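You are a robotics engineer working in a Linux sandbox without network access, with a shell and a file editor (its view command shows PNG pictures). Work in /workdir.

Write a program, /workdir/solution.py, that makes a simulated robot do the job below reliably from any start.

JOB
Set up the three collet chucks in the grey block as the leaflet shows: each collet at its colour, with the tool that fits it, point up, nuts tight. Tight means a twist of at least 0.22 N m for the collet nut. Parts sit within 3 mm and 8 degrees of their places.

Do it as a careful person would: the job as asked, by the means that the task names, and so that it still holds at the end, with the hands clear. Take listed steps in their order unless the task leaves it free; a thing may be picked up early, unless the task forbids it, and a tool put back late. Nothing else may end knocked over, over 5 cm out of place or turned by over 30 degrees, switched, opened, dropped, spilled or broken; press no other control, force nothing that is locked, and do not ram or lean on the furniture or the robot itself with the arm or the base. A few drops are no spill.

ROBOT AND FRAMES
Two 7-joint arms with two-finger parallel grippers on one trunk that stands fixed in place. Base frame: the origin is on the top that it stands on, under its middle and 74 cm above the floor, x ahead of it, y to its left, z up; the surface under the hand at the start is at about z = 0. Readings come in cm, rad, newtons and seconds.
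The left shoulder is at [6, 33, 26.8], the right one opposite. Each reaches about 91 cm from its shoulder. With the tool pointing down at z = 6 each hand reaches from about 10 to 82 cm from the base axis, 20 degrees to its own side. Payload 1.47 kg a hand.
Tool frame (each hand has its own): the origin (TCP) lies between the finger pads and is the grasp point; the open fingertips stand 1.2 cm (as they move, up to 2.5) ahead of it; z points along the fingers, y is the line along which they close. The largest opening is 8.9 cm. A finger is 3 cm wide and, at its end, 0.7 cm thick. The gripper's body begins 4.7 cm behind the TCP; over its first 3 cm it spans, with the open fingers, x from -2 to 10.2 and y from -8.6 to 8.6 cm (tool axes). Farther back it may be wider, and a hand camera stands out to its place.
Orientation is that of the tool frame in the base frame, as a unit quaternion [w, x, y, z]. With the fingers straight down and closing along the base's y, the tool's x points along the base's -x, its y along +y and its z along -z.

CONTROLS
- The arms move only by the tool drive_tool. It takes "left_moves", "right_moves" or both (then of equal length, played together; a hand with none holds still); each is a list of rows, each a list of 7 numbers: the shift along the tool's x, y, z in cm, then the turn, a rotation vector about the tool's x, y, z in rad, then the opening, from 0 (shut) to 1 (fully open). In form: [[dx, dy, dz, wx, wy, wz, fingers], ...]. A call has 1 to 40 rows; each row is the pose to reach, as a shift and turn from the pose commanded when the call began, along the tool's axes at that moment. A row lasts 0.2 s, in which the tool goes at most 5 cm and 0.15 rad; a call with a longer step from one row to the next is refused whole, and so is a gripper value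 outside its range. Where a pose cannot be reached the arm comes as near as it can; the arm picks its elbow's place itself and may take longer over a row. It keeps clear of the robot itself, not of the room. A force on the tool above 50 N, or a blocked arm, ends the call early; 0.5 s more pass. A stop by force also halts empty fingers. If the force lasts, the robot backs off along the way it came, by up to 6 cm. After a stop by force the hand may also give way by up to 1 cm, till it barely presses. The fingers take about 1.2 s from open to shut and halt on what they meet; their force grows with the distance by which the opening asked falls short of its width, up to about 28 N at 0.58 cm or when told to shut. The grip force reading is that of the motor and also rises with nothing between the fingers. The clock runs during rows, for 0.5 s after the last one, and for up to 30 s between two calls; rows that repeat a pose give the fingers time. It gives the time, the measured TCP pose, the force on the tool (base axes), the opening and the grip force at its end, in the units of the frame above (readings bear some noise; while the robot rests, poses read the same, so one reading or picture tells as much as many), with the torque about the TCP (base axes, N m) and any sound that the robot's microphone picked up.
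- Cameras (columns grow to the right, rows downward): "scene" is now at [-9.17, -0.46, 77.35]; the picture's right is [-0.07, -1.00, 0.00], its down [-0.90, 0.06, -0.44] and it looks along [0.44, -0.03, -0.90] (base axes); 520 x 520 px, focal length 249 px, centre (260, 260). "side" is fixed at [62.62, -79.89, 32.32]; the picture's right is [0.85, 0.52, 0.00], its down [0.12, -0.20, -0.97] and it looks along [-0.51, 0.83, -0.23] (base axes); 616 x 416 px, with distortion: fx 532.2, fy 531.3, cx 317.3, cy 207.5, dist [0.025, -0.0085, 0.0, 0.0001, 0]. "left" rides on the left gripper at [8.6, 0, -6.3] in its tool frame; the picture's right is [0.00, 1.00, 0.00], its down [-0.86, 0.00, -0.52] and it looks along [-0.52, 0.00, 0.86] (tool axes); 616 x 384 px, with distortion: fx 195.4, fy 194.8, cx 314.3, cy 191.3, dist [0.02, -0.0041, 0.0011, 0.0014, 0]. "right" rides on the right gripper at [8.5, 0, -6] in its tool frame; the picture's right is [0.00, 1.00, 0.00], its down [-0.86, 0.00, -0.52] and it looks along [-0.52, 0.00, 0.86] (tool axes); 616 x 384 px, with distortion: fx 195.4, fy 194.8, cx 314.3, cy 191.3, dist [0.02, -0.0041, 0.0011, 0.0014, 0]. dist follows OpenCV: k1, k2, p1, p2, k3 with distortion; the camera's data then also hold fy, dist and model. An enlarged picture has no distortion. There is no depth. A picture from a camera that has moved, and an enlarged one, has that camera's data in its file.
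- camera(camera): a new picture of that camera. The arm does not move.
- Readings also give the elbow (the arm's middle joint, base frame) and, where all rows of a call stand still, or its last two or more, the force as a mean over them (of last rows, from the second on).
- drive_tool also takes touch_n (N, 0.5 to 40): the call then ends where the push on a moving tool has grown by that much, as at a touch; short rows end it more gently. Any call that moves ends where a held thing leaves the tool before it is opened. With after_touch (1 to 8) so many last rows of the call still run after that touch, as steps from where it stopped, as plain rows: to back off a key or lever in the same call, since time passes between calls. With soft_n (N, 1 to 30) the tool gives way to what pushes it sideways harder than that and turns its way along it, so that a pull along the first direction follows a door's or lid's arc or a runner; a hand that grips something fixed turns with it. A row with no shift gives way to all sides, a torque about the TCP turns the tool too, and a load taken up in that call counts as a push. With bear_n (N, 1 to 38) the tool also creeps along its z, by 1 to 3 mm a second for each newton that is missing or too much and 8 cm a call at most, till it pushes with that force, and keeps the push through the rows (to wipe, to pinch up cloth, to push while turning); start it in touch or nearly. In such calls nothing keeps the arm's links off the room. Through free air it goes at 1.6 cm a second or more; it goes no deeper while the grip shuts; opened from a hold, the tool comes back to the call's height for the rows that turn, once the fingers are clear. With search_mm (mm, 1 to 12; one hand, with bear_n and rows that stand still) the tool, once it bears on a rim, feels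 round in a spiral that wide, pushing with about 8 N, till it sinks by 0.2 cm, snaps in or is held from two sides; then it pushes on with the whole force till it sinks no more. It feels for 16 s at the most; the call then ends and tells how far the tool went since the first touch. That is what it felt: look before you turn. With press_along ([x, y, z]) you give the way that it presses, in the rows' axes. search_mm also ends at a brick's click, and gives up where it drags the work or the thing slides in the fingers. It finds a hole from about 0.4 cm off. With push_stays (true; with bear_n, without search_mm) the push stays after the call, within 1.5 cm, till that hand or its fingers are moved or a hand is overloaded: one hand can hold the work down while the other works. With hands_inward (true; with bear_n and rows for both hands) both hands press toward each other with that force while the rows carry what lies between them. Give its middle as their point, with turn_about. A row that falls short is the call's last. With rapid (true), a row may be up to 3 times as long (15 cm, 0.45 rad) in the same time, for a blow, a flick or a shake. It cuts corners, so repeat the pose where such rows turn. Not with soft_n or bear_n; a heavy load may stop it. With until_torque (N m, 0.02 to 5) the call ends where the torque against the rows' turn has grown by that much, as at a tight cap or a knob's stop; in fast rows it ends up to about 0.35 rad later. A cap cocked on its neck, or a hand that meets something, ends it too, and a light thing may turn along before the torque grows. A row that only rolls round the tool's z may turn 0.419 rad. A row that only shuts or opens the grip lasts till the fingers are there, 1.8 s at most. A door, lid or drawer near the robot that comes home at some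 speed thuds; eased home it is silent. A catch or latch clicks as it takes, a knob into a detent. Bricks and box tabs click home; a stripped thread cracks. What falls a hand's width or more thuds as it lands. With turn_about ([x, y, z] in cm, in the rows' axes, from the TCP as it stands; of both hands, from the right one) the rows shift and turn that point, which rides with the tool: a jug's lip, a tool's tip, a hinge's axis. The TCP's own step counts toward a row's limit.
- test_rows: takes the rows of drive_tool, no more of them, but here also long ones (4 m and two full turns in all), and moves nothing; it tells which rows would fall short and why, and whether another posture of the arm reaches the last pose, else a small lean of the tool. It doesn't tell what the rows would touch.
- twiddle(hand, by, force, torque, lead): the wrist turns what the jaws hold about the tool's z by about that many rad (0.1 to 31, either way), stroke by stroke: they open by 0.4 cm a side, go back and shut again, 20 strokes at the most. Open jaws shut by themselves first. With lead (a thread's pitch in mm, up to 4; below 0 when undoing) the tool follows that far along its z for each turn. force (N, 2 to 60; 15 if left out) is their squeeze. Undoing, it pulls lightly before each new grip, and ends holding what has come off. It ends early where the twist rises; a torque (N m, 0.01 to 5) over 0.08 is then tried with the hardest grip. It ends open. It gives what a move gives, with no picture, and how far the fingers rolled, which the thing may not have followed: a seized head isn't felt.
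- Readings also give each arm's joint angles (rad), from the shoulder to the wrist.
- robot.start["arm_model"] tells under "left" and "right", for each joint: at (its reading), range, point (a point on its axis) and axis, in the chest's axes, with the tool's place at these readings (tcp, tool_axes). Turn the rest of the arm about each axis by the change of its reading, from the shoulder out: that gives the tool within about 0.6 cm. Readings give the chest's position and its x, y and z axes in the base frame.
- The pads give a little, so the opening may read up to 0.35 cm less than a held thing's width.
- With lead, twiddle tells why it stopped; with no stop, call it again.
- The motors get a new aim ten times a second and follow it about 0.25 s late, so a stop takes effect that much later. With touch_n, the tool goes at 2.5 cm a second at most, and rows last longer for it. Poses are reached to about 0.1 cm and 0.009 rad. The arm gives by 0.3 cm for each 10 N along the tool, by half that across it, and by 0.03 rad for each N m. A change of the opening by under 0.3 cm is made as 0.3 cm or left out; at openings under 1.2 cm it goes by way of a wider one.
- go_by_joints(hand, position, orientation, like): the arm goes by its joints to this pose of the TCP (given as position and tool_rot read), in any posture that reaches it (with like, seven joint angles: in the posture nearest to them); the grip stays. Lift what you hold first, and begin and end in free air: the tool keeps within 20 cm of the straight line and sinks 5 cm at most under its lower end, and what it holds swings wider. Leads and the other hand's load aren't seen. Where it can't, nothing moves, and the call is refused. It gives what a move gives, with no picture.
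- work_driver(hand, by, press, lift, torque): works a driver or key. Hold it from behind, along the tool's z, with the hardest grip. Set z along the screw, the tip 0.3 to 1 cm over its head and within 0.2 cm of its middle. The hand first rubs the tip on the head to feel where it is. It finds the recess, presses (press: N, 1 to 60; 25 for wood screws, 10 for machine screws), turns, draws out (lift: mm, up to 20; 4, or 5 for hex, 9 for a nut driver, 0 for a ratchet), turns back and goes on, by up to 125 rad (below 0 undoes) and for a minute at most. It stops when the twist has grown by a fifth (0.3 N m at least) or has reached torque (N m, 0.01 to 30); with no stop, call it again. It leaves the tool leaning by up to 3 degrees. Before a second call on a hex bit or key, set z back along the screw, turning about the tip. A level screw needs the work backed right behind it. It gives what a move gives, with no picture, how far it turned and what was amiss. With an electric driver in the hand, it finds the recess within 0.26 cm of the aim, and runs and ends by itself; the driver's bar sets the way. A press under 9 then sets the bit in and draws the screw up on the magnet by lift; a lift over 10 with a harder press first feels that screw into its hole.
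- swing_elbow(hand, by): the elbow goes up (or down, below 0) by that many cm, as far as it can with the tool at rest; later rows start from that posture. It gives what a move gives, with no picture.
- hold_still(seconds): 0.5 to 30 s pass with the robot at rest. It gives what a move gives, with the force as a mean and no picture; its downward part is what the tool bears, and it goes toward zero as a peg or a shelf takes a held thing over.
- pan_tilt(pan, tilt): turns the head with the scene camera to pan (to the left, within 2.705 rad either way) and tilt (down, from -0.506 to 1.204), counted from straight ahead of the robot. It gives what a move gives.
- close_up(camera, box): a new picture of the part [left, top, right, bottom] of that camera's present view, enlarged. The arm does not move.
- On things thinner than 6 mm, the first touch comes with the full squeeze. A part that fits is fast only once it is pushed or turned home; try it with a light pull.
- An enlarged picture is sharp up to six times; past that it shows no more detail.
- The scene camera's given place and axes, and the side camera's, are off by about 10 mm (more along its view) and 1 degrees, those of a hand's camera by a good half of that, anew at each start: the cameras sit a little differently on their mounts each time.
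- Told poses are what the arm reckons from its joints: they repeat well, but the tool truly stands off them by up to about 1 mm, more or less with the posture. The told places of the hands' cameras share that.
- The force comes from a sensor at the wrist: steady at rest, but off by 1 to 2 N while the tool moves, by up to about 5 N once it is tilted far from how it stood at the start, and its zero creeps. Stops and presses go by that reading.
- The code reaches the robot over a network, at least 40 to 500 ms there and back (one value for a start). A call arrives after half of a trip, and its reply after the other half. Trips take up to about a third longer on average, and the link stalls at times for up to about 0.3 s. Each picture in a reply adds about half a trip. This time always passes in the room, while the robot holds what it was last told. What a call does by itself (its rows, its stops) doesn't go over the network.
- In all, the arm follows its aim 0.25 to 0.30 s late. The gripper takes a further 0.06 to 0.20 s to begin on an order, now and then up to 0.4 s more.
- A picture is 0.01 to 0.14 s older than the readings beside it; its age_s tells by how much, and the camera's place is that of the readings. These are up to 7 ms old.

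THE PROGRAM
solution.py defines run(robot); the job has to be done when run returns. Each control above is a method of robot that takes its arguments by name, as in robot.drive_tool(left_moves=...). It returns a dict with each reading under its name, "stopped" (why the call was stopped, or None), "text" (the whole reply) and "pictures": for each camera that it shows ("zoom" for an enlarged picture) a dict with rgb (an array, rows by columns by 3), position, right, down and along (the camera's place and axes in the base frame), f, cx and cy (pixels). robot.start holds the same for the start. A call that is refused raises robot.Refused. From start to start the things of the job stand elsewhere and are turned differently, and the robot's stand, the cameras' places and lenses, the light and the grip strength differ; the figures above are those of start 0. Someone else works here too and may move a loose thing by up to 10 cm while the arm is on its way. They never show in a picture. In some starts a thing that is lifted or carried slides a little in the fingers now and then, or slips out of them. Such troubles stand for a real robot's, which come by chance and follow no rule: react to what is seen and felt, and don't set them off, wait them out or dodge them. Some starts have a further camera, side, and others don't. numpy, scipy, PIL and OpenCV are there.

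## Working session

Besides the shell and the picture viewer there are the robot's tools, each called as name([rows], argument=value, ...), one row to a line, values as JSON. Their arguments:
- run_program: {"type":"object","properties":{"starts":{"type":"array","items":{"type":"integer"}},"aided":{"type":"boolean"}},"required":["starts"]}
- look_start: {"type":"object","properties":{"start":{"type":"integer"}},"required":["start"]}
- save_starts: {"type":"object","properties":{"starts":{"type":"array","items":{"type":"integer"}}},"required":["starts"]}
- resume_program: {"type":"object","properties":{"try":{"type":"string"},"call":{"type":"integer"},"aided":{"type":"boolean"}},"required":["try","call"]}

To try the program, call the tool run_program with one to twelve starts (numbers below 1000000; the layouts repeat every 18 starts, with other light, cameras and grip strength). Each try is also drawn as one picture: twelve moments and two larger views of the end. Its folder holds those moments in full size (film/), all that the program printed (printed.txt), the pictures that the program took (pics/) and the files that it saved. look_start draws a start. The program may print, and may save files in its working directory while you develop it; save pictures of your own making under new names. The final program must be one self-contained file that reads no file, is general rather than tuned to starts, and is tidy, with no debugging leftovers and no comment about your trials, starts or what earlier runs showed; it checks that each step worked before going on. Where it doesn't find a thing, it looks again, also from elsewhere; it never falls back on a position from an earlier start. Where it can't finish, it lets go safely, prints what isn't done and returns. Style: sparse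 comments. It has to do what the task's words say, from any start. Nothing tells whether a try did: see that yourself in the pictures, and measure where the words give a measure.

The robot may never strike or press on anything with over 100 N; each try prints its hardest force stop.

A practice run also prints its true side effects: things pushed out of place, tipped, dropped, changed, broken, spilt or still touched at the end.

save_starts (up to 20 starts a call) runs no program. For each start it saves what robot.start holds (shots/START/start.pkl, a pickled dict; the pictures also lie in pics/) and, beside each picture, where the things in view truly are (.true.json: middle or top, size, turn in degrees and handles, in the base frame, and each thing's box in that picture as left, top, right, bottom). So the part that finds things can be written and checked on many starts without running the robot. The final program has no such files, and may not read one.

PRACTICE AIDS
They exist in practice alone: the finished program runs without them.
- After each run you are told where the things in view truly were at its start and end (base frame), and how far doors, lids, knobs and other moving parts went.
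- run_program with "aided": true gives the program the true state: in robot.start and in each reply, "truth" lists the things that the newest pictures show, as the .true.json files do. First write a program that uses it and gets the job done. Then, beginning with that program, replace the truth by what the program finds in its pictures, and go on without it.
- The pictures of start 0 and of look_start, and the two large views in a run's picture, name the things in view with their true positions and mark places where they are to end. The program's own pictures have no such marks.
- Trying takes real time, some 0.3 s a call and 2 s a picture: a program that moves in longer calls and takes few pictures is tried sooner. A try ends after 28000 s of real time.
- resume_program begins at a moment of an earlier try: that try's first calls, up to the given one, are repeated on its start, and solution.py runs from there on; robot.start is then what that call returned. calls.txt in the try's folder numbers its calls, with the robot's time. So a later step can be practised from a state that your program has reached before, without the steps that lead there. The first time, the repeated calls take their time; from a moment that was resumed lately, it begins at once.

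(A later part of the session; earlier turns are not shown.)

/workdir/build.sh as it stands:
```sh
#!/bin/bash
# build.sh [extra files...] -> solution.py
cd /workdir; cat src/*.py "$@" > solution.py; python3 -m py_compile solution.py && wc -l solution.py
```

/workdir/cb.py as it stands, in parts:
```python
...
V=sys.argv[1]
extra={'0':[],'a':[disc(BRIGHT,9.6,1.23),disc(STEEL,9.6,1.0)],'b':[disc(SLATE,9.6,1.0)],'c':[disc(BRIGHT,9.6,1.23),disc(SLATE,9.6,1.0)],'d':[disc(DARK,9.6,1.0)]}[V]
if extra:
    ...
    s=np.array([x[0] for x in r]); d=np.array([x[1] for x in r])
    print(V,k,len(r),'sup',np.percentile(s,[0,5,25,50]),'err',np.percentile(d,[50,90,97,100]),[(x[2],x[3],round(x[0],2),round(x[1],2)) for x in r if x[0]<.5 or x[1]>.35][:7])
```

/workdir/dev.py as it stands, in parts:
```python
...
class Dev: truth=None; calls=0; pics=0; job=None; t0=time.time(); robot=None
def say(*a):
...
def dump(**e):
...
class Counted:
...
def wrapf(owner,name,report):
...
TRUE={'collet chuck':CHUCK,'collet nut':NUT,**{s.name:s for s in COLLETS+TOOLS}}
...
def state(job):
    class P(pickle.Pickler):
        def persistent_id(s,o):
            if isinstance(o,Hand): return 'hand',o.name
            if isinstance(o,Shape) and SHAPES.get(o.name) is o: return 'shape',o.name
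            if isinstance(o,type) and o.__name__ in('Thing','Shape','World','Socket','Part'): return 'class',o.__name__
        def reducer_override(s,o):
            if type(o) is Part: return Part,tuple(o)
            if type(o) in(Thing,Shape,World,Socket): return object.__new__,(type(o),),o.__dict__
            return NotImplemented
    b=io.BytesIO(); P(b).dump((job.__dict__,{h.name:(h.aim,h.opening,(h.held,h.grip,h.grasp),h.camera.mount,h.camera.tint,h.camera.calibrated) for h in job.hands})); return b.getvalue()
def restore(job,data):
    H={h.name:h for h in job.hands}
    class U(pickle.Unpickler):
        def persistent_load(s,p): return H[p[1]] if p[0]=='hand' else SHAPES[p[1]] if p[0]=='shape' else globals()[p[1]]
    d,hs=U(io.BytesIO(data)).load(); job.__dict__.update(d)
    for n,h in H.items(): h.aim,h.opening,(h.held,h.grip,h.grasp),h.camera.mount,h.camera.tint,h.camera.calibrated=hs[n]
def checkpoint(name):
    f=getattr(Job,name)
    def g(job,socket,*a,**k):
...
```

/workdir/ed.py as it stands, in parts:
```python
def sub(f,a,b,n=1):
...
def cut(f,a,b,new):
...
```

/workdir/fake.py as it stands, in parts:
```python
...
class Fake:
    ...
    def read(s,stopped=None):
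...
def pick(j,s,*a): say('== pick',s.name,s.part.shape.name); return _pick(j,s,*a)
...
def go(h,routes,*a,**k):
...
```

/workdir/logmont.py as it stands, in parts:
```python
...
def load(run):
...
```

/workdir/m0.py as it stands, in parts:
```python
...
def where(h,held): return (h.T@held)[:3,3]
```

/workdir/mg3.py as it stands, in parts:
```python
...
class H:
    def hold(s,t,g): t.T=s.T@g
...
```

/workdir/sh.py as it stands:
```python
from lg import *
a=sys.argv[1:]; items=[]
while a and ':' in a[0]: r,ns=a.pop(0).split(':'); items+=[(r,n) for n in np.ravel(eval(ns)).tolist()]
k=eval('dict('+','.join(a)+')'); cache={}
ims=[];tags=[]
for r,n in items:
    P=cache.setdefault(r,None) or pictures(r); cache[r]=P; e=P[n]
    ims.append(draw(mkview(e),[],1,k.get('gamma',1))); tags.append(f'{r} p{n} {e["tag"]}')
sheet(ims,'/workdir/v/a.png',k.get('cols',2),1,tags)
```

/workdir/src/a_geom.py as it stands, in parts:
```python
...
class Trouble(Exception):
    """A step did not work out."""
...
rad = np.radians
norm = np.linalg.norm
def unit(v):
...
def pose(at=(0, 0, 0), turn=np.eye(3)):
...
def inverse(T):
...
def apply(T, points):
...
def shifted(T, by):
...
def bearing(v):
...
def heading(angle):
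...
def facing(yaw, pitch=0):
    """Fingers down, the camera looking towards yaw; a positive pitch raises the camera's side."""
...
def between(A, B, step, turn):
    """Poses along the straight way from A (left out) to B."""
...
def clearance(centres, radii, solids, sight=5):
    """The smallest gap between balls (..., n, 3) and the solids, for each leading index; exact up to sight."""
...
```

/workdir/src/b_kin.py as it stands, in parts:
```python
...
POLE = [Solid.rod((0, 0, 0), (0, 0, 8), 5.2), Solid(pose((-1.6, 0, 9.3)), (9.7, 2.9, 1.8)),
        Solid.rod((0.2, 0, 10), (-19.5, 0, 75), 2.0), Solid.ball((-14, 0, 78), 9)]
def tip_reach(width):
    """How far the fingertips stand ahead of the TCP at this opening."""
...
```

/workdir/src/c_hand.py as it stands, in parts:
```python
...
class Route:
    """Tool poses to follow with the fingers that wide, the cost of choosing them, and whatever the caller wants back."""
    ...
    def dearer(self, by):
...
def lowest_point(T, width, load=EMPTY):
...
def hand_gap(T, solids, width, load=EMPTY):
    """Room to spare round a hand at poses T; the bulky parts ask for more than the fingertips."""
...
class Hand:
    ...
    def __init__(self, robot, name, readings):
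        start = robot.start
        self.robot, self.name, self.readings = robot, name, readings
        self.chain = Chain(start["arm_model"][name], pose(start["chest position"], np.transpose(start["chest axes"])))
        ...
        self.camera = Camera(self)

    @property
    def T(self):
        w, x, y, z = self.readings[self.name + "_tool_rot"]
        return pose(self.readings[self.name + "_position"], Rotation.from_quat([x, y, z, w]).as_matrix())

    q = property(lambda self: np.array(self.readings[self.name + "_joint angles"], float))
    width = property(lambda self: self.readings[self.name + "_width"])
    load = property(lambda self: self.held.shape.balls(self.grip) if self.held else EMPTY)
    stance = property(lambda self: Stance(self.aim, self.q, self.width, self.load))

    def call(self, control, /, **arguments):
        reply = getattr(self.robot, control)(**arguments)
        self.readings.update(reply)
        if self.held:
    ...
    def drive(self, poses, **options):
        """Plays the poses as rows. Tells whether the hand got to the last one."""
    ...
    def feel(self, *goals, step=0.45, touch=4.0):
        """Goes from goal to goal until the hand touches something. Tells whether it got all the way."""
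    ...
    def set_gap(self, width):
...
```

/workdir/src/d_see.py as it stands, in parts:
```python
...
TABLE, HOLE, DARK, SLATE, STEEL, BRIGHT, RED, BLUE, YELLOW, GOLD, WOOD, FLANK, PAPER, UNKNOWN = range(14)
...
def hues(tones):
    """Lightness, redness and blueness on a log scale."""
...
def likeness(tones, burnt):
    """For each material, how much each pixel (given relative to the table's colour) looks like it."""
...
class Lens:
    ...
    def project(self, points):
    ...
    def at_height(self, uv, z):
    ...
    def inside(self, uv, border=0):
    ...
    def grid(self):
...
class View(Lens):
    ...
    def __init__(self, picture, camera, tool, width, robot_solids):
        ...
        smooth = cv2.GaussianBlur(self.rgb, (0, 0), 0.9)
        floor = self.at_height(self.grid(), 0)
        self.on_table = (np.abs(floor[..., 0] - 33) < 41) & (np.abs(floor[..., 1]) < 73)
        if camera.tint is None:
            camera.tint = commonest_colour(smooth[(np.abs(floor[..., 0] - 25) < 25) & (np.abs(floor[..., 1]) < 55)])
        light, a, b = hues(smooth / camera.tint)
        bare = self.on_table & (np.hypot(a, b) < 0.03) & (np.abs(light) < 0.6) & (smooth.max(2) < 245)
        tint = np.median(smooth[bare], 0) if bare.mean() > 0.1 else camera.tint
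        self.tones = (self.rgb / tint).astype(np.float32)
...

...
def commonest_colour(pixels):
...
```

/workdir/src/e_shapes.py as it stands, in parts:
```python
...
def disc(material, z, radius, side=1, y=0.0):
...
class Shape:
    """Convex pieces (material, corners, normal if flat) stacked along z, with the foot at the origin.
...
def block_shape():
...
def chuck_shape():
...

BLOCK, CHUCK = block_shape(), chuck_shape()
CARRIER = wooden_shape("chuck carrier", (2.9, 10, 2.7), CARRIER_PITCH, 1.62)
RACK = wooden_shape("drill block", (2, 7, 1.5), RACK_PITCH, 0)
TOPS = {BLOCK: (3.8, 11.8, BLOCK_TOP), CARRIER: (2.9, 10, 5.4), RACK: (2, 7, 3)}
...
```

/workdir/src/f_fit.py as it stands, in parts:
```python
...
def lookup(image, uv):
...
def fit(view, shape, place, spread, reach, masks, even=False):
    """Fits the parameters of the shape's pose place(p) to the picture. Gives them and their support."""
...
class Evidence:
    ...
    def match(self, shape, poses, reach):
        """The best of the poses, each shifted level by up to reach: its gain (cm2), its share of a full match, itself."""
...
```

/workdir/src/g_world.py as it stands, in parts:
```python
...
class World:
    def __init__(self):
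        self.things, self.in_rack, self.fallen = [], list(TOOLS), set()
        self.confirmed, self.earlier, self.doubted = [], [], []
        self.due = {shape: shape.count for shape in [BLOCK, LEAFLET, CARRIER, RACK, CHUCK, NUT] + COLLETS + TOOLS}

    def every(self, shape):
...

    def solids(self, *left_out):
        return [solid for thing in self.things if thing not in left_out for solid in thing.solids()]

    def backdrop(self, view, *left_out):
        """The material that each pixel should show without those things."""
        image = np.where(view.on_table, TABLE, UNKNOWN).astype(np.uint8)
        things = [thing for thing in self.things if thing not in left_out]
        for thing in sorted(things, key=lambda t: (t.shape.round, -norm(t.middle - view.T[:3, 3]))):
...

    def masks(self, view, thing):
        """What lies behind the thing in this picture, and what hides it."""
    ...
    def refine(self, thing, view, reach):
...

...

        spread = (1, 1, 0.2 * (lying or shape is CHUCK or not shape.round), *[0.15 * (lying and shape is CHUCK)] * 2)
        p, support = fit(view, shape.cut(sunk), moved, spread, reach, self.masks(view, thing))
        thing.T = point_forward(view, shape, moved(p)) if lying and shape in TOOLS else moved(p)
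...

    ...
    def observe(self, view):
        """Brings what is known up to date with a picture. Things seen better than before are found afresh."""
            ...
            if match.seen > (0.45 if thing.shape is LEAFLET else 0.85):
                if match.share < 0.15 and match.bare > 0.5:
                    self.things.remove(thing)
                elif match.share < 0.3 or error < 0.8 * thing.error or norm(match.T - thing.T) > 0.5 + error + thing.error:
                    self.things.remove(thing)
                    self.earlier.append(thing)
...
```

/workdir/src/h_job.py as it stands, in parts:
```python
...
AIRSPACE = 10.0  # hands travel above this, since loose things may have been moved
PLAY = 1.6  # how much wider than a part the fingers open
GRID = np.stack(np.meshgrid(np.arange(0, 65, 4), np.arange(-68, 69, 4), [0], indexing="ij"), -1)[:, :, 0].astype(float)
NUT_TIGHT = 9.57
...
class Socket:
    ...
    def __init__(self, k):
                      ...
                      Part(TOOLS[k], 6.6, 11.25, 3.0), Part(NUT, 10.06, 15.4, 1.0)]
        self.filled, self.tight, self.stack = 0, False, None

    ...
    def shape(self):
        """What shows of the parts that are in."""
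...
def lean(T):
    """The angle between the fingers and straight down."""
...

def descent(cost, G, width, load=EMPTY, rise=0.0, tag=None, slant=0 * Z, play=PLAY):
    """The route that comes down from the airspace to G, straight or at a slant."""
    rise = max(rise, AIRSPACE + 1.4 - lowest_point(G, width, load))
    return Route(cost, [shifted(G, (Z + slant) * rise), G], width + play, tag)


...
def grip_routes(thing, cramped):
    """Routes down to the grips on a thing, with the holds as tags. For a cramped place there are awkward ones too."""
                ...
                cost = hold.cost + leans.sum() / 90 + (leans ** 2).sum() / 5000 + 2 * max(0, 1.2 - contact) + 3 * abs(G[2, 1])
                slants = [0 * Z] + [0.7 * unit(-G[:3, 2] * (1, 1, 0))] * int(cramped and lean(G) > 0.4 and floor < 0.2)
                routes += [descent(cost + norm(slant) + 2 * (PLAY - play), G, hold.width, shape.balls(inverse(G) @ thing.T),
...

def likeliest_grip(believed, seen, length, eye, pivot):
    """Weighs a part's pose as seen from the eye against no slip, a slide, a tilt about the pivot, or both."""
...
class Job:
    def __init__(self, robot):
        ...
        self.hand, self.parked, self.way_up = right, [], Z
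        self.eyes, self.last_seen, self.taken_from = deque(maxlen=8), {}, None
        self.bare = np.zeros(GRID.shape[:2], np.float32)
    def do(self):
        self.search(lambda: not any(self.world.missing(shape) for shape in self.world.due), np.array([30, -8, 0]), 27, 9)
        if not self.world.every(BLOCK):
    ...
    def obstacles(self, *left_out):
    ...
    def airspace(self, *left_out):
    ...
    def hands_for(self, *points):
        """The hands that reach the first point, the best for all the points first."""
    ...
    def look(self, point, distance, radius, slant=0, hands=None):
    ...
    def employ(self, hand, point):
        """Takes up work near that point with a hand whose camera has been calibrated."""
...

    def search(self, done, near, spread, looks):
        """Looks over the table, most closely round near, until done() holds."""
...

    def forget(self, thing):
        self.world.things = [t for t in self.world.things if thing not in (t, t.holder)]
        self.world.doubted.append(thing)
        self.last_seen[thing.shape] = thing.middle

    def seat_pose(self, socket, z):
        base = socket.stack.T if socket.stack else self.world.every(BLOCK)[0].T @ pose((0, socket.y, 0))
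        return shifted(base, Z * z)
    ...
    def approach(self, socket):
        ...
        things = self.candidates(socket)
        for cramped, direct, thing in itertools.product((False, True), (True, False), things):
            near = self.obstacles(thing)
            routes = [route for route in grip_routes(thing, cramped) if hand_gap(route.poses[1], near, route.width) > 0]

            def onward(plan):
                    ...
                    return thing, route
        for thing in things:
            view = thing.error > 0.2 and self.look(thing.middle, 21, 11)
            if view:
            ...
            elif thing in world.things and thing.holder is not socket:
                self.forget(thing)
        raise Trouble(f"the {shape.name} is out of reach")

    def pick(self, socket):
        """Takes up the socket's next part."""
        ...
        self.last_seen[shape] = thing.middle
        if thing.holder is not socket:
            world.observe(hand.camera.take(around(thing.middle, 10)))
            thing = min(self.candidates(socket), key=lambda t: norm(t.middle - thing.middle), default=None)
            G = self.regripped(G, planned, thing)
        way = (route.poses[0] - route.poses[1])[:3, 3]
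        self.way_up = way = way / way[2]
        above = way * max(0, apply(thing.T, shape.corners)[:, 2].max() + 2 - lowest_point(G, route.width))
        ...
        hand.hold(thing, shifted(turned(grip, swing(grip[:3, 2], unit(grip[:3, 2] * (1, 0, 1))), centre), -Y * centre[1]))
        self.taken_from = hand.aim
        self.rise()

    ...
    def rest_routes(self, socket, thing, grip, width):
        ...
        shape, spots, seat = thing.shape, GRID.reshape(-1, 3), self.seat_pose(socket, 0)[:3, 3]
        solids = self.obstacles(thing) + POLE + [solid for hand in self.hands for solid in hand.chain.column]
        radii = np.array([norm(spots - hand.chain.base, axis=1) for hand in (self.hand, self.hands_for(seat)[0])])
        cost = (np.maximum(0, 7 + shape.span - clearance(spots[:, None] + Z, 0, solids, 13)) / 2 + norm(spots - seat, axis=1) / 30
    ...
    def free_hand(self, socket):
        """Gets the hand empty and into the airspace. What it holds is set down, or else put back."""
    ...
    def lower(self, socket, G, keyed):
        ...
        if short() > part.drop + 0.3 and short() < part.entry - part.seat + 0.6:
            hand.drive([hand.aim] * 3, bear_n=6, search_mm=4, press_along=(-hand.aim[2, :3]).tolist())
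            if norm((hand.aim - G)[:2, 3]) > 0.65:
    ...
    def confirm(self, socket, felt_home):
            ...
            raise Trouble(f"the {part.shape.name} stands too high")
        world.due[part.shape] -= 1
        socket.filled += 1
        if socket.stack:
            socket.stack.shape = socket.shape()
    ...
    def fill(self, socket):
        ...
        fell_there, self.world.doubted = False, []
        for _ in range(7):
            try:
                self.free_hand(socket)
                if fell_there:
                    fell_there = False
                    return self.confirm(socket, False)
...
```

```bash
cd /workdir; python3 - <<'E'
import re
s=open('cb.py').read()
s=s.replace("'d':[disc(DARK,9.6,1.0)]}[V]","'d':[disc(DARK,9.6,1.0)]}.get(V); extra=eval(V) if extra is None else extra")
s=s.replace("[(x[2],x[3],round(x[0],2),round(x[1],2)) for x in r if x[0]<.5 or x[1]>.35][:7])","[f'{x[2]}:{x[3]} {x[0]:.2f} {x[1]:.2f}' for x in r if x[0]<.5 or x[1]>.35][:4])")
open('cb.py','w').write(s)
E
(for r in 0.85 0.92; do python3 cb.py "[disc(DARK,9.6,$r)]"; done) > /tmp/a & (for r in 1.07 1.13; do python3 cb.py "[disc(DARK,9.6,$r)]"; done) >/tmp/b; wait; cat /tmp/a /tmp/b; python3 sh.py 032_119:10 032_115:35 032_114:47 032_117:21,23 032_119:34 cols=3 gamma=0.8
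```

```text
[disc(DARK,9.6,0.85)] lie 31 sup [0.33 0.39 0.52 0.62] err [0.14 0.24 0.43 0.53] ['032_112:11 0.44 0.09', '032_112:29 0.35 0.21', '032_115:35 0.46 0.42', '032_118:13 0.50 0.08']
[disc(DARK,9.6,0.85)] stand 49 sup [0.65 0.68 0.73 0.76] err [0.08 0.14 0.17 0.21] []
[disc(DARK,9.6,0.85)] sight 81 sup [0.43 0.55 0.65 0.71] err [0.13 0.2  0.91 0.93] ['031_104:17 0.55 0.93', '031_108:10 0.50 0.91', '032_114:33 0.43 0.83', '032_115:28 0.50 0.91']
[disc(DARK,9.6,0.92)] lie 31 sup [0.42 0.49 0.57 0.62] err [0.17 0.41 0.53 0.54] ['032_112:11 0.52 0.44', '032_112:29 0.59 0.54', '032_115:35 0.42 0.41', '032_118:13 0.50 0.08']
[disc(DARK,9.6,0.92)] stand 49 sup [0.65 0.67 0.75 0.77] err [0.08 0.14 0.18 0.21] []
[disc(DARK,9.6,0.92)] sight 81 sup [0.47 0.55 0.64 0.72] err [0.12 0.19 0.87 0.92] ['031_104:17 0.55 0.92', '031_108:10 0.50 0.89', '032_114:33 0.47 0.84', '032_115:28 0.54 0.89']
[disc(DARK,9.6,1.07)] lie 31 sup [0.48 0.5  0.57 0.63] err [0.17 0.3  0.41 0.53] ['032_114:16 0.50 0.25', '032_115:35 0.61 0.40', '032_118:13 0.50 0.08', '032_119:34 0.57 0.53']
[disc(DARK,9.6,1.07)] stand 49 sup [0.65 0.71 0.77 0.84] err [0.08 0.16 0.2  0.22] []
[disc(DARK,9.6,1.07)] sight 81 sup [0.45 0.58 0.73 0.78] err [0.13 0.22 0.72 0.95] ['031_100:13 0.73 0.56', '031_101:20 0.76 0.44', '031_104:23 0.77 0.38', '032_115:28 0.57 0.84']
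[disc(DARK,9.6,1.13)] lie 31 sup [0.42 0.46 0.52 0.6 ] err [0.16 0.29 0.55 0.79] ['032_112:21 0.46 0.08', '032_112:29 0.48 0.19', '032_114:16 0.42 0.25', '032_115:35 0.45 0.79']
[disc(DARK,9.6,1.13)] stand 49 sup [0.69 0.69 0.74 0.77] err [0.08 0.14 0.17 0.21] []
[disc(DARK,9.6,1.13)] sight 81 sup [0.43 0.58 0.67 0.74] err [0.13 0.19 0.26 0.92] ['032_115:28 0.54 0.82', '032_116:29 0.43 0.92']
```

View /workdir/v/a.png

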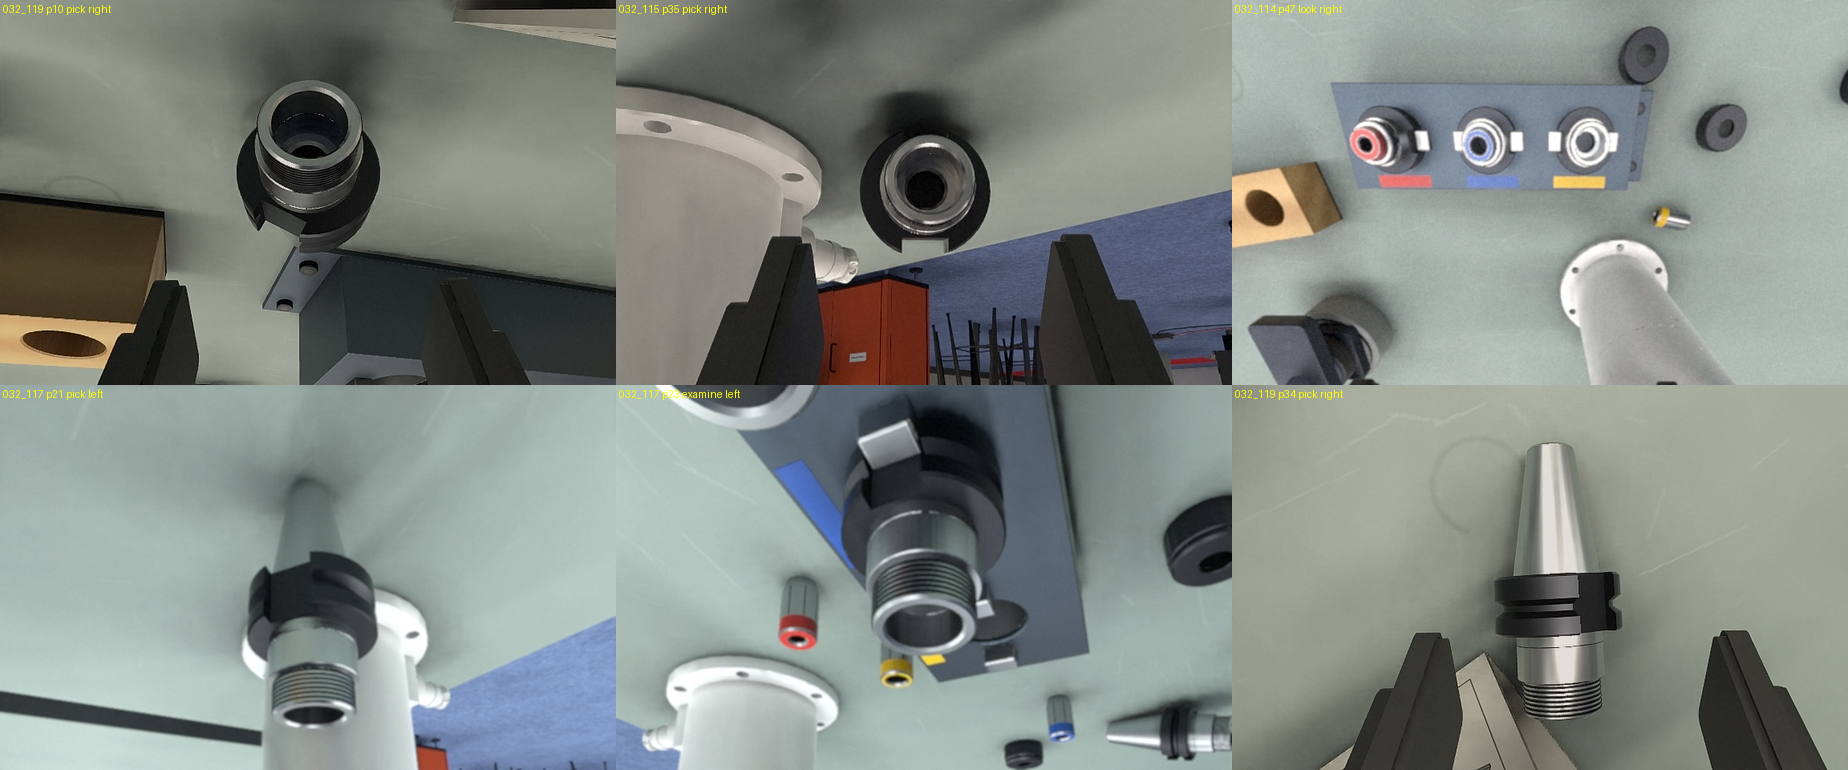

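```bash
cd /workdir; cat ed.py; cat > /tmp/e1.py <<'E'
from ed import *
sub('e','BLOCK, CHUCK = block_shape(), chuck_shape()\n','BLOCK, CHUCK = block_shape(), chuck_shape()\nLYING_CHUCK = Shape("lying chuck", DARK, CHUCK.pieces + [disc(DARK, 9.6, 1.05)])\n')
sub('g','''        p, support = fit(view, shape.cut(sunk), moved, spread, reach, self.masks(view, thing))''',
'''        shown = LYING_CHUCK if lying and shape is CHUCK else shape.cut(sunk)
        p, support = fit(view, shown, moved, spread, reach, self.masks(view, thing))''')
# bench bounds
sub('d','''        floor = self.at_height(self.grid(), 0)
        self.on_table = (np.abs(floor[..., 0] - 33) < 41) & (np.abs(floor[..., 1]) < 73)
        if camera.tint is None:
            camera.tint = commonest_colour(smooth[(np.abs(floor[..., 0] - 25) < 25) & (np.abs(floor[..., 1]) < 55)])
        light, a, b = hues(smooth / camera.tint)
        bare = self.on_table & (np.hypot(a, b) < 0.03) & (np.abs(light) < 0.6) & (smooth.max(2) < 245)
''','''        self.ground = self.at_height(self.grid(), 0)
        ahead, aside = np.abs(self.ground[..., 0] - 30), np.abs(self.ground[..., 1])
        if camera.tint is None:
            camera.tint = commonest_colour(smooth[(ahead < 25) & (aside < 55)])
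        light, a, b = hues(smooth / camera.tint)
        bare = (ahead < 40) & (aside < 90) & (np.hypot(a, b) < 0.03) & (np.abs(light) < 0.6) & (smooth.max(2) < 245)
''')
sub('g','''    def backdrop(self, view, *left_out):
        """The material that each pixel should show without those things."""
        image = np.where(view.on_table, TABLE, UNKNOWN).astype(np.uint8)
''','''    @property
    def centre(self):
        """The middle of the work: the grey block, once it has been found."""
        return next((block.T[:3, 3] for block in self.every(BLOCK)), np.array([28.0, -8, 0]))

    def on_bench(self, points):
        return (np.abs(points - self.centre - 6 * X)[..., :2] < (40.5, 68)).all(-1)

    def backdrop(self, view, *left_out):
        """The material that each pixel should show without those things."""
        image = np.where(self.on_bench(view.ground), TABLE, UNKNOWN).astype(np.uint8)
''')
sub('g','''        self.confirmed, self.earlier, self.doubted = [], [], []
''','''        self.confirmed, self.earlier, self.doubted, self.last_seen = [], [], [], {}
''')
sub('g','''    def solids(self, *left_out):
        return [solid for thing in self.things''','''    def forget(self, thing):
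        self.things = [t for t in self.things if thing not in (t, t.holder)]
        self.doubted.append(thing)
        self.last_seen[thing.shape] = thing.middle

    def solids(self, *left_out):
        return [solid for thing in self.things''')
sub('g','''                if match.share < 0.15 and match.bare > 0.5:
                    self.things.remove(thing)
''','''                if match.share < 0.15 and match.bare > 0.5:
                    self.things.remove(thing)
                    self.last_seen[thing.shape] = thing.middle
''')
cut('h','    def forget(self, thing):','    def seat_pose(','')
s=open('src/h_job.py').read()
s=s.replace('self.forget(','world.forget(').replace('self.last_seen','world.last_seen')
s=s.replace('        world.last_seen[shape] = thing.middle\n        if thing.holder is not socket:\n            world.observe','        if thing.holder is not socket:\n            world.observe')
s=s.replace('self.eyes, world.last_seen, self.taken_from = deque(maxlen=8), {}, None','self.eyes, self.taken_from, self.spurned = deque(maxlen=8), None, []')
s=s.replace('np.meshgrid(np.arange(0, 65, 4), np.arange(-68, 69, 4), [0], indexing="ij")','np.meshgrid(np.arange(-8, 73, 4), np.arange(-96, 97, 4), [0], indexing="ij")')
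open('src/h_job.py','w').write(s)
E
python3 /tmp/e1.py; grep -n "forget\|last_seen\|on_table" src/*.py *.py | grep -v "^solution\|^dev_old" | cut -c1-170
```

```text
def sub(f,a,b,n=1):
    f=f if '/' in f or f.endswith('.py') else [x for x in __import__('glob').glob('/workdir/src/*.py') if x.split('/')[-1].startswith(f)][0]
    s=open(f).read(); assert s.count(a)>=1,(f,a); assert n==0 or s.count(a)==n,(f,a,s.count(a)); open(f,'w').write(s.replace(a,b))
def cut(f,a,b,new):
    f=f if '/' in f or f.endswith('.py') else [x for x in __import__('glob').glob('/workdir/src/*.py') if x.split('/')[-1].startswith(f)][0]
    s=open(f).read(); i=s.index(a); j=s.index(b,i+1) if b else len(s); open(f,'w').write(s[:i]+new+s[j:])
src/g_world.py:40:        self.confirmed, self.earlier, self.doubted, self.last_seen = [], [], [], {}
src/g_world.py:52:    def forget(self, thing):
src/g_world.py:55:        self.last_seen[thing.shape] = thing.middle
src/g_world.py:153:                    self.last_seen[thing.shape] = thing.middle
src/h_job.py:285:        if not self.search(lambda: self.candidates(socket), world.last_seen.get(shape, seat), 14, 12):
src/h_job.py:313:                world.forget(thing)
src/h_job.py:335:                world.forget(fitted)
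src/h_job.py:349:            world.forget(thing)
src/h_job.py:513:            world.last_seen[part.shape] = self.seat_pose(socket, 0)[:3, 3]
src/h_job.py:546:        world.forget(thing)
t6.py:4:fake.VERBOSE=True; Job.forget=lambda j,t:None
```

```bash
cd /workdir; cat > /tmp/e2.py <<'E'
from ed import *
cut('h','    def search(self, done, near, spread, looks):','    def seat_pose(','''    def search(self, done, near, looks):
        """Looks over the bench until done() holds: widely or, with a point given, most closely round that."""
        world, wide = self.world, near is None
        reach = np.min([norm(GRID - hand.chain.base, axis=-1) for hand in self.hands], 0)
        unseen = 1.0 * (reach < 76) * (clearance(GRID[:, :, None] + Z, 0, self.stands) > 0)
        for k in range(looks):
            if done():
                break
            away = norm((GRID - (world.centre if wide else near))[..., :2], axis=-1) / (48 if wide else 20)
            odds = unseen * world.on_bench(GRID) / (1 + away ** 2) ** 2
            point = GRID.reshape(-1, 3)[cv2.GaussianBlur(odds, (0, 0), 3, borderType=cv2.BORDER_CONSTANT).argmax()]
            view = self.look(point, 42 if wide else 36, 22 if wide else 17, next(self.slants) if k > 2 else 0)
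            unseen *= np.where(norm(GRID - point, axis=-1) < 14, 0.5, 1)
            if view:
                world.observe(view)
                clear = np.where(world.backdrop(view) == TABLE, view.likeness[TABLE], ~view.blocked)
                clear = cv2.blur(clear.astype(np.float32), (25, 25))
                uv = view.project(GRID + 2 * Z)
                aside = norm((GRID - view.T[:3, 3])[..., :2], axis=-1)
                plain = view.inside(uv, 20) & (lookup(clear, uv) > 0.8) & (aside < 36)
                unseen *= np.where(plain, np.where(aside < 6, 0.3, 0.06), 1)
                self.bare[plain & world.on_bench(GRID)] = 1
        return done()

''')
sub('h','np.array([30, -8, 0]), 27, 9)','None, 10)')
sub('h','''        self.eyes, self.taken_from, self.spurned = deque(maxlen=8), None, []
''','''        self.stands = POLE + left.chain.column + right.chain.column
        self.eyes, self.slants = deque(maxlen=8), itertools.cycle((0, 20, 0, 35, 20))
        self.taken_from, self.failed_grips = None, []
''')
sub('h','''        solids = self.obstacles(thing) + POLE + [solid for hand in self.hands for solid in hand.chain.column]
''','''        solids = self.obstacles(thing) + self.stands
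''')
sub('h','self.filled, self.tight, self.stack = 0, False, None','self.filled, self.tight, self.stack, self.vain_searches = 0, False, None, 0')
sub('h','''world.last_seen.get(shape, seat), 14, 12):
            world.doubted = []
''','''world.last_seen.get(shape, seat), 18):
            world.doubted, socket.vain_searches = [], socket.vain_searches + 1
''')
sub('h','''        world.due[part.shape] -= 1
        socket.filled += 1
''','''        world.due[part.shape] -= 1
        socket.filled, socket.vain_searches = socket.filled + 1, 0
''')
sub('h','''        for _ in range(7):
            try:
                self.free_hand(socket)''','''        for _ in range(7):
            if socket.vain_searches > 3:
                break
            try:
                self.free_hand(socket)''')
sub('h','''        world.forget(thing)
        world.fallen.add''','''        world.forget(thing)
        world.fallen.add''')
# approach in the fingers' plane, and clear of the part itself
sub('h','''    """The route that comes down from the airspace to G, straight or at a slant."""
    rise = max(rise, AIRSPACE + 1.4 - lowest_point(G, width, load))
    return Route(cost, [shifted(G, (Z + slant) * rise), G], width + play, tag)
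''','''    """The route that comes down from the airspace to G, straight or along a slanting way."""
    rise = max(rise, AIRSPACE + 1.4 - lowest_point(G, width, load))
    return Route(cost, [shifted(G, way / way[2] * rise), G], width + play, tag)
''')
sub('h','tag=None, slant=0 * Z, play=PLAY):','tag=None, way=Z, play=PLAY):')
cut('h','''                slants = [0 * Z] + [0.7''','''def likeliest_grip''','''                for slant in (0, 0.7)[:1 + int(cramped and lean(G) > 0.4 and floor < 0.2)]:
                    way = Z + slant * unit(-G[:3, 2] * (1, 1, 0))
                    way -= (way @ G[:3, 1]) * G[:3, 1]
                    if hand_gap(np.array([shifted(G, way * k) for k in range(4)]), thing.solids(0), hold.width + 0.5).min() > 0:
                        routes += [descent(cost + slant + 2 * (PLAY - play), G, hold.width, shape.balls(inverse(G) @ thing.T),
                                           tag=hold, way=way, play=play) for play in (PLAY, 0.7)[:1 + cramped]]
    return routes


def drag_routes(thing, solids):
    """Routes that set the shut fingertips on a part and draw it to where it has more room, a lying one lengthwise."""
    balls, corners = thing.shape.balls(thing.T), apply(thing.T, thing.shape.corners)
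    crest = corners[corners[:, 2] > corners[:, 2].max() - 0.08]
    crest = (crest.min(0) + crest.max(0)) / 2
    lying, pulls = abs(thing.axis[2]) < 0.7, []
    for angle, length in itertools.product(rad(range(0, 360, 30)), (4, 8, 12)):
        pull = length * heading(bearing(thing.axis) + angle)
        gaps = clearance(balls[:, :3] + np.linspace(0, pull, 9)[:, None], balls[:, 3], solids, 8).clip(max=8)
        if gaps.min() > min(gaps[0], 0.3) - 0.2:
            pulls.append((length / 8 + (8 - gaps[-1]) / 2 + 3 * lying * abs(np.sin(angle)), pull))
    routes = []
    for (cost, pull), yaw, pitch in itertools.product(sorted(pulls, key=lambda pull: pull[0])[:8], range(0, 360, 30), (0, 25, 45, 60, -30)):
        R = facing(rad(yaw), rad(pitch))
        G = pose(crest - R @ (-1.5 * np.sign(pitch), 0, tip_reach(0)), R)
        routes.append(Route(cost + abs(pitch) / 45, descent(0, G, 0).poses + [shifted(G, pull)], 0))
    return routes


''')
sub('h','''            routes = [route for route in grip_routes(thing, cramped) if hand_gap(route.poses[1], near, route.width) > 0]
''','''            routes = [route.dearer(2 * sum(norm(route.poses[1] - G) < 1 for G in self.failed_grips))
                      for route in grip_routes(thing, cramped) if hand_gap(route.poses[1], near, route.width) > 0]
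''')
sub('h','''        for cramped, direct, thing in itertools.product((False, True), (True, False), things):
''','''        hopeful = [t for t in things if sum(norm((G[:3, 3] - t.middle)[:2]) < 5 for G in self.failed_grips) < 4]
        for cramped, direct, thing in itertools.product((False, True), (True, False), hopeful):
''')
cut('h','''        for thing in things:
            view = thing.error > 0.2''','''    def pick(self''','''        self.failed_grips = []
        for thing in things:
            if thing.error > 0.2:
                self.look_closely(thing)
            elif thing in world.things and thing.holder is not socket and not self.drag(thing):
                world.forget(thing)
        raise Trouble(f"the {shape.name} could not be gripped where it was")

    def look_closely(self, thing):
        view = self.look(thing.middle, 21, 11)
        if view:
            self.world.observe(view)
        thing.error = 0.2

    def drag(self, thing):
        """Draws a low part out of a cramped place with the fingertips. Tells whether it did."""
        near = self.obstacles(thing)
        low = apply(thing.T, thing.shape.corners)[:, 2].ptp() < 6
        for hand in self.hands_for(thing.middle) if low else []:
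            self.employ(hand, thing.middle)
            route = hand.go(drag_routes(thing, near + self.stands), self.airspace(), near)
            if route:
                _, start, end = route.poses
                pull = (end - start)[:3, 3]
                hand.set_gap(0)
                hand.feel(shifted(start, 1.5 * Z), shifted(start, -0.5 * Z), step=0.35, touch=3)
                touched = abs(hand.aim[2, 3] - start[2, 3]) < 0.4
                if touched:
                    hand.drive(between(hand.aim, shifted(hand.aim, pull), 0.35, 1), bear_n=5, press_along=hand.downward)
                    thing.T, thing.error = shifted(thing.T, pull), 2
                self.rise()
                self.look_closely(thing)
                return touched
        return False

''')
sub('h','press_along=(-hand.aim[2, :3]).tolist())','press_along=hand.downward)')
sub('c','''    stance = property(''','''    downward = property(lambda self: (-self.aim[2, :3]).tolist())
    stance = property(''')
sub('h','''        way = (route.poses[0] - route.poses[1])[:3, 3]
''','''        self.failed_grips.append(G)
        way = (route.poses[0] - route.poses[1])[:3, 3]
''')
sub('h','''        self.taken_from = hand.aim
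''','''        self.taken_from, self.failed_grips = hand.aim, []
''')
sub('h','apply(thing.T, thing.shape.corners)[:, 2].ptp() < 6','np.ptp(apply(thing.T, thing.shape.corners)[:, 2]) < 6')
sub('t6.py','Job.forget','World.forget')
E
python3 /tmp/e2.py && ./build.sh && (python3 fake.py 0,1,2,3,4,5,6,7,8 > /tmp/a & python3 fake.py 9,10,11,12,13,14,15,16,17 > /tmp/b; wait; cat /tmp/a /tmp/b | cut -c1-170)
```

```text
2074 solution.py
layout 0 29s calls 150 sim 708s undone 0

layout 1 26s calls 157 sim 737s undone 0

layout 2 36s calls 150 sim 706s undone 0

layout 3 106s calls 160 sim 730s undone 0
== pick yellow yellow collet | !! go approach right [ 15.4 -42.8   3.3] yaw -135 pitch 50 cost 6.8 J6 1.5
layout 4 53s calls 167 sim 749s undone 0

layout 5 22s calls 158 sim 721s undone 0

layout 6 62s calls 156 sim 722s undone 0
== pick red chuck | !! go approach right [16.3 23.4  4.2] yaw -103 pitch -22 cost 4.3 J6 1.6
layout 7 30s calls 153 sim 734s undone 0
== pick red red collet | !! go approach left FAILED 331
== pick red red collet | !! go approach right [  7.7 -22.7   3.8] yaw -105 pitch -40 cost 6.3 J6 1.6
layout 8 28s calls 154 sim 726s undone 0

layout 9 29s calls 154 sim 733s undone 0
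== pick yellow chuck | !! go approach right FAILED 261
layout 10 27s calls 152 sim 719s undone 0

layout 11 40s calls 166 sim 751s undone 0
== pick blue chuck | !! go approach right FAILED 39
== pick blue chuck | !! go approach left [15.9 23.8  4.2] yaw -12 pitch -21 cost 4.4 J6 -1.1
layout 12 27s calls 155 sim 729s undone 0

layout 13 28s calls 150 sim 727s undone 0

layout 14 34s calls 161 sim 729s undone 0

layout 15 24s calls 154 sim 721s undone 0

layout 16 34s calls 170 sim 785s undone 0
== pick red chuck | !! go approach right FAILED 6
== pick red chuck | !! go approach left FAILED 6
== pick blue chuck | !! go approach left FAILED 4
== pick blue chuck | !! go approach right FAILED 4
== pick yellow chuck | !! go approach left FAILED 4
== pick yellow chuck | !! go approach right FAILED 4
== pick yellow chuck | !! go approach right [26.8  5.3  3.8] yaw -69 pitch 0 cost 4.1 J6 0.9
== pick yellow chuck | !! go insert right FAILED 24
layout 17 27s calls 151 sim 729s undone 0
```

```bash
cd /workdir; python3 - <<'E'
from ed import *
sub('dev.py',"P(b).dump((job.__dict__,","P(b).dump(({k:v for k,v in job.__dict__.items() if k not in('stands','slants')},")
sub('dev.py',"d,hs=U(io.BytesIO(data)).load(); job.__dict__.update(d)","""d,hs=U(io.BytesIO(data)).load()
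    if d['bare'].shape!=job.bare.shape: d['bare']=np.pad(d['bare'],((2,2),(7,7))); d['world'].last_seen=d['last_seen']
    for s in d['sockets']: s.__dict__.setdefault('vain_searches',0)
    job.__dict__.update(d)""")
open('dev.py','a').write('''wrapf(Job,'drag',lambda r,j,t:say('DRAG',r,t.shape.name,[(x['name'],x['centre'],x['tilt']) for x in Dev.truth or [] if TRUE.get(x['name']) is t.shape]))
def resume(run,call,fills=99):
    global RESUME
    RESUME=(f'/workdir/runs/{run}/log.pkl',call); f=Job.fill; n=[0]
    def g(job,socket):
        n[0]+=1
        if n[0]>fills: raise Trouble('dev stop')
        return f(job,socket)
    Job.fill=g
''')
E
for s in 113 114 118; do grep -n "=====" runs/032_start$s/say.txt | tail -4; done; python3 fake.py 16 v | cut -c1-150 | sed -n 1,32p
```

```text
22:[54 p15 130s] ===== fill blue 0
54:[121 p27 249s] ===== fill yellow 0
124:[217 p42 436s] ===== fill yellow 0
181:[287 p56 585s] ===== fill yellow 0
106:[192 p40 453s] ===== fill blue 1
116:[208 p44 484s] ===== fill yellow 1
420:[587 p64 966s] ===== fill yellow 1
764:[986 p82 1425s] ===== fill yellow 1
128:[224 p46 427s] ===== fill blue 2
140:[241 p50 459s] ===== fill yellow 2
202:[341 p71 636s] ===== fill yellow 2
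256:[428 p92 797s] ===== fill yellow 2
== pick red chuck
!! go approach right FAILED 6 0.6s
!! go approach left FAILED 6 0.6s
go approach left [48.3 10.3  9.4] yaw 75 pitch 0 cost 0.0 J6 1.1 0.7s
go insert left [27.  -2.5 11.5] yaw 133 pitch -0 cost 0.0 J6 1.1 0.4s
== pick blue chuck
!! go approach left FAILED 4 0.4s
!! go approach right FAILED 4 0.4s
go approach left [43.6 29.4  9.4] yaw -150 pitch 0 cost 0.0 J6 1.1 0.8s
go insert left [ 27.  -10.   11.5] yaw -119 pitch -0 cost 0.0 J6 1.1 0.4s
== pick yellow chuck
!! go approach left FAILED 4 0.4s
!! go approach right FAILED 4 0.4s
!! go approach right [26.8  5.3  3.8] yaw -69 pitch 0 cost 4.1 J6 0.9 1.0s
!! go insert right FAILED 24 0.0s
!! yellow: the chuck has to be taken anew for the yellow place
go free_hand right [ 52.  -46.1   3.4] yaw 90 pitch 10 cost 0.3 J6 0.8 0.5s
== pick yellow chuck
go approach right [ 52.  -50.    3.8] yaw -90 pitch 20 cost 1.7 J6 1.2 3.8s
go insert right [ 28.1 -17.5   9.2] yaw 180 pitch -60 cost 0.2 J6 1.9 0.7s
== pick red red collet
go approach right [ 30.3 -33.5   4.7] yaw 120 pitch 0 cost 0.0 J6 1.3 0.9s
go insert right [27.  -2.5 13.8] yaw -154 pitch -0 cost 0.0 J6 1.2 0.4s
== pick blue blue collet
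go approach right [ 15.8 -39.4   5.1] yaw 150 pitch -40 cost 2.1 J6 1.7 1.0s
go insert right [27.3 -9.2 14.1] yaw -109 pitch -40 cost 0.0 J6 1.6 0.4s
== pick yellow yellow collet
go approach right [ 16.1 -25.9   5.1] yaw 180 pitch -30 cost 1.8 J6 1.8 1.2s
go insert right [ 27.6 -17.5  14.2] yaw 177 pitch -30 cost 0.0 J6 1.6 0.4s
== pick red gold drill
go approach right [ 47.5 -28.1   8.5] yaw 105 pitch 0 cost 0.0 J6 1.1 0.6s
go insert right [27.  -2.5 17.6] yaw 174 pitch -0 cost 0.0 J6 1.3 0.5s
```

```bash
cd /workdir; cat > res.sh <<'E'
#!/bin/bash
# res.sh RUN CALL FILLS
echo "resume('$1',$2,$3)" > /tmp/res.py; ./build.sh dev.py /tmp/res.py
E
chmod +x res.sh; ./res.sh 032_start114 587 1
```

```text
2211 solution.py
```

resume_program(try="032_start114", call=587, aided=true)

```text
start 114: the program ran to its end; ended at 1340 s after 251 calls; force stops 0; side effects: none; picture: runs/035_start114/film.png
truly, at the start (base frame, cm): collet chuck middle [14.9, 21.7, 2.1], turned -119.0 degrees; red collet middle [17.6, -40.6, 1.7], turned 27.0 degrees; gold drill middle [36.7, -33.1, 4.9], turned -72.0 degrees; collet chuck middle [28.4, 6.3, 4.8], turned 23.0 degrees; blue collet middle [17.5, -50.2, 1.7], turned -7.0 degrees; silver reamer middle [38.2, -37.7, 4.9], turned -72.0 degrees; collet chuck middle [32.0, -7.5, 4.8], turned -98.0 degrees; yellow collet middle [4.2, -19.7, 1.7], turned 110.0 degrees; black tap middle [35.2, -28.5, 4.9], turned -72.0 degrees; collet nut middle [28.0, -32.7, 1.0], turned 98.0 degrees; collet nut middle [22.9, -40.7, 1.0], turned -6.0 degrees; collet nut middle [26.7, -52.7, 1.0], turned 160.0 degrees; drill block middle [36.7, -33.1, 1.5], turned -72.0 degrees; collet chuck leaflet middle [55.5, -12.3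, 13.3], turned -97.0 degrees
truly, at the end (base frame, cm): collet chuck middle [22.0, -12.5, 5.5], turned 89.0 degrees; red collet middle [22.0, -12.5, 9.6], turned 88.0 degrees; gold drill middle [36.7, -33.1, 4.9], turned -72.0 degrees; collet chuck middle [30.6, -4.9, 2.2], turned -87.0 degrees; blue collet middle [22.1, -20.0, 9.6], turned 49.0 degrees; silver reamer middle [38.2, -37.7, 4.9], turned -72.0 degrees; collet chuck middle [22.0, -20.0, 5.5], turned -91.0 degrees; yellow collet middle [13.4, -27.9, 1.0], turned -77.0 degrees; black tap middle [35.2, -28.5, 4.9], turned -72.0 degrees; collet nut middle [28.0, -32.7, 1.0], turned 98.0 degrees; collet nut middle [22.9, -40.7, 1.0], turned -6.0 degrees; collet nut middle [26.7, -52.7, 1.0], turned 160.0 degrees
yellow: the yellow collet could not be gripped where it was
yellow: the yellow collet could not be gripped where it was
yellow: the yellow collet could not be gripped where it was
yellow: the yellow collet could not be gripped where it was
yellow: the yellow collet could not be gripped where it was
yellow: the yellow collet could not be gripped where it was
yellow: the yellow collet was not found
Stopped: dev stop.
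Not done: gold drill at red, nut at red, silver reamer at blue, nut at blue, yellow collet at yellow, black tap at yellow, nut at yellow, tightening at red, tightening at blue, tightening at yellow.
```

```bash
cd /workdir; grep -v "TEST\|grey block" runs/035_start114/say.txt | cut -c1-190 | awk '/FAILED/{n++; if(n%6)next}1' | head -50; grep -c TEST runs/035_start114/say.txt; python3 lg.py "035_114:range(0,6)" cols=3 gamma=0.8
```

```text
[587 p-1 549s] ===== fill yellow 1
[599 p-1 561s] go approach left FAILED
[642 p-1 602s] go drag right [ 13.4 -50.1   4.5] yaw -30 pitch 60 cost 3.7
[647 p-1 612s] go look right [  8.8 -46.6  14.8] yaw -120 pitch 45 cost 2.6
[649 p0 615s] observe eye [ 10. -46.  26.] missing []
[649 p0 615s] DRAG False yellow collet [('yellow collet', [13.4, -27.9, 1.0], 90)]
[649 p0 615s] !! yellow: the yellow collet could not be gripped where it was
[655 p0 620s] go approach left FAILED
[668 p0 630s] go look left [ 25.2 -27.4  15.7] yaw -0 pitch 45 cost 3.2
[669 p1 631s] observe eye [ 23. -28.  26.] missing []
[669 p1 631s] !! yellow: the yellow collet could not be gripped where it was
[677 p1 640s] go approach left FAILED
[689 p1 647s] go approach left FAILED
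[691 p1 650s] DRAG False yellow collet [('yellow collet', [13.4, -27.9, 1.0], 90)]
[691 p1 650s] !! yellow: the yellow collet could not be gripped where it was
[693 p1 653s] go look right [ 15.7 -27.   37.3] yaw -120 pitch 0 cost 1.6
[694 p2 655s] observe eye [ 20. -20.  44.] missing []
[700 p2 660s] go approach left FAILED
[711 p2 671s] go look left [ 13.2 -12.3  24.1] yaw 90 pitch 30 cost 4.8
[712 p3 672s] observe eye [ 13. -17.  33.] missing []
[712 p3 672s] !! yellow: the yellow collet could not be gripped where it was
[717 p3 680s] go approach left FAILED
[729 p3 687s] go approach left FAILED
[732 p3 693s] go look left [ 18.  -20.5  16.9] yaw -120 pitch -15 cost 4.6
[733 p4 694s] observe eye [ 23. -12.  20.] missing []
[733 p4 694s] !! yellow: the yellow collet could not be gripped where it was
[746 p4 707s] go approach left FAILED
[752 p4 712s] DRAG False yellow collet [('yellow collet', [13.4, -27.9, 1.0], 90)]
[752 p4 712s] !! yellow: the yellow collet could not be gripped where it was
[754 p4 715s] go look right [ 17.  -27.7  37.3] yaw 150 pitch 0 cost 2.2
[755 p5 717s] observe eye [ 24. -33.  44.] missing ['yellow collet']
[762 p5 727s] go look left [ 3.7 -8.9 33.9] yaw 90 pitch 30 cost 2.9
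[763 p6 729s] observe eye [  4. -14.  43.] missing ['yellow collet']
[771 p6 740s] go look right [ 36.  -38.6  27.3] yaw 60 pitch 15 cost 0.2
[772 p7 742s] observe eye [ 32. -44.  36.] missing ['yellow collet']
[774 p7 746s] go look right [  2.7 -54.1  27.3] yaw -60 pitch 15 cost 0.2
[775 p8 747s] observe eye [ -0. -48.  36.] missing ['yellow collet']
[780 p8 752s] go look right [13.3 -3.2 24.5] yaw 180 pitch 0 cost 1.3
[781 p9 753s] observe eye [22. -4. 31.] missing ['yellow collet']
[783 p9 756s] go look right [38.6 -8.  27.3] yaw 150 pitch 15 cost 0.8
[784 p10 758s] observe eye [ 44. -12.  36.] missing ['yellow collet']
[786 p10 763s] go look right [  8.3 -73.3  24.5] yaw 30 pitch 0 cost 0.3
[787 p11 764s] observe eye [  0. -77.  31.] missing ['yellow collet']
[791 p11 771s] go look right [27.3  9.3 28.5] yaw 150 pitch 0 cost 0.5
[792 p12 772s] observe eye [35.  4. 35.] missing ['yellow collet']
[794 p12 776s] go look right [ 15.6 -47.6  32.3] yaw 120 pitch 0 cost 3.4
[795 p13 778s] observe eye [ 19. -56.  39.] missing ['yellow collet']
[797 p13 781s] go look right [ 47.7 -44.9  24.1] yaw -120 pitch 30 cost 1.1
[798 p14 783s] observe eye [ 51. -42.  34.] missing ['yellow collet']
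[800 p14 787s] go look right [ 1.4  0.  48.9] yaw -30 pitch 15 cost 2.6
41
```

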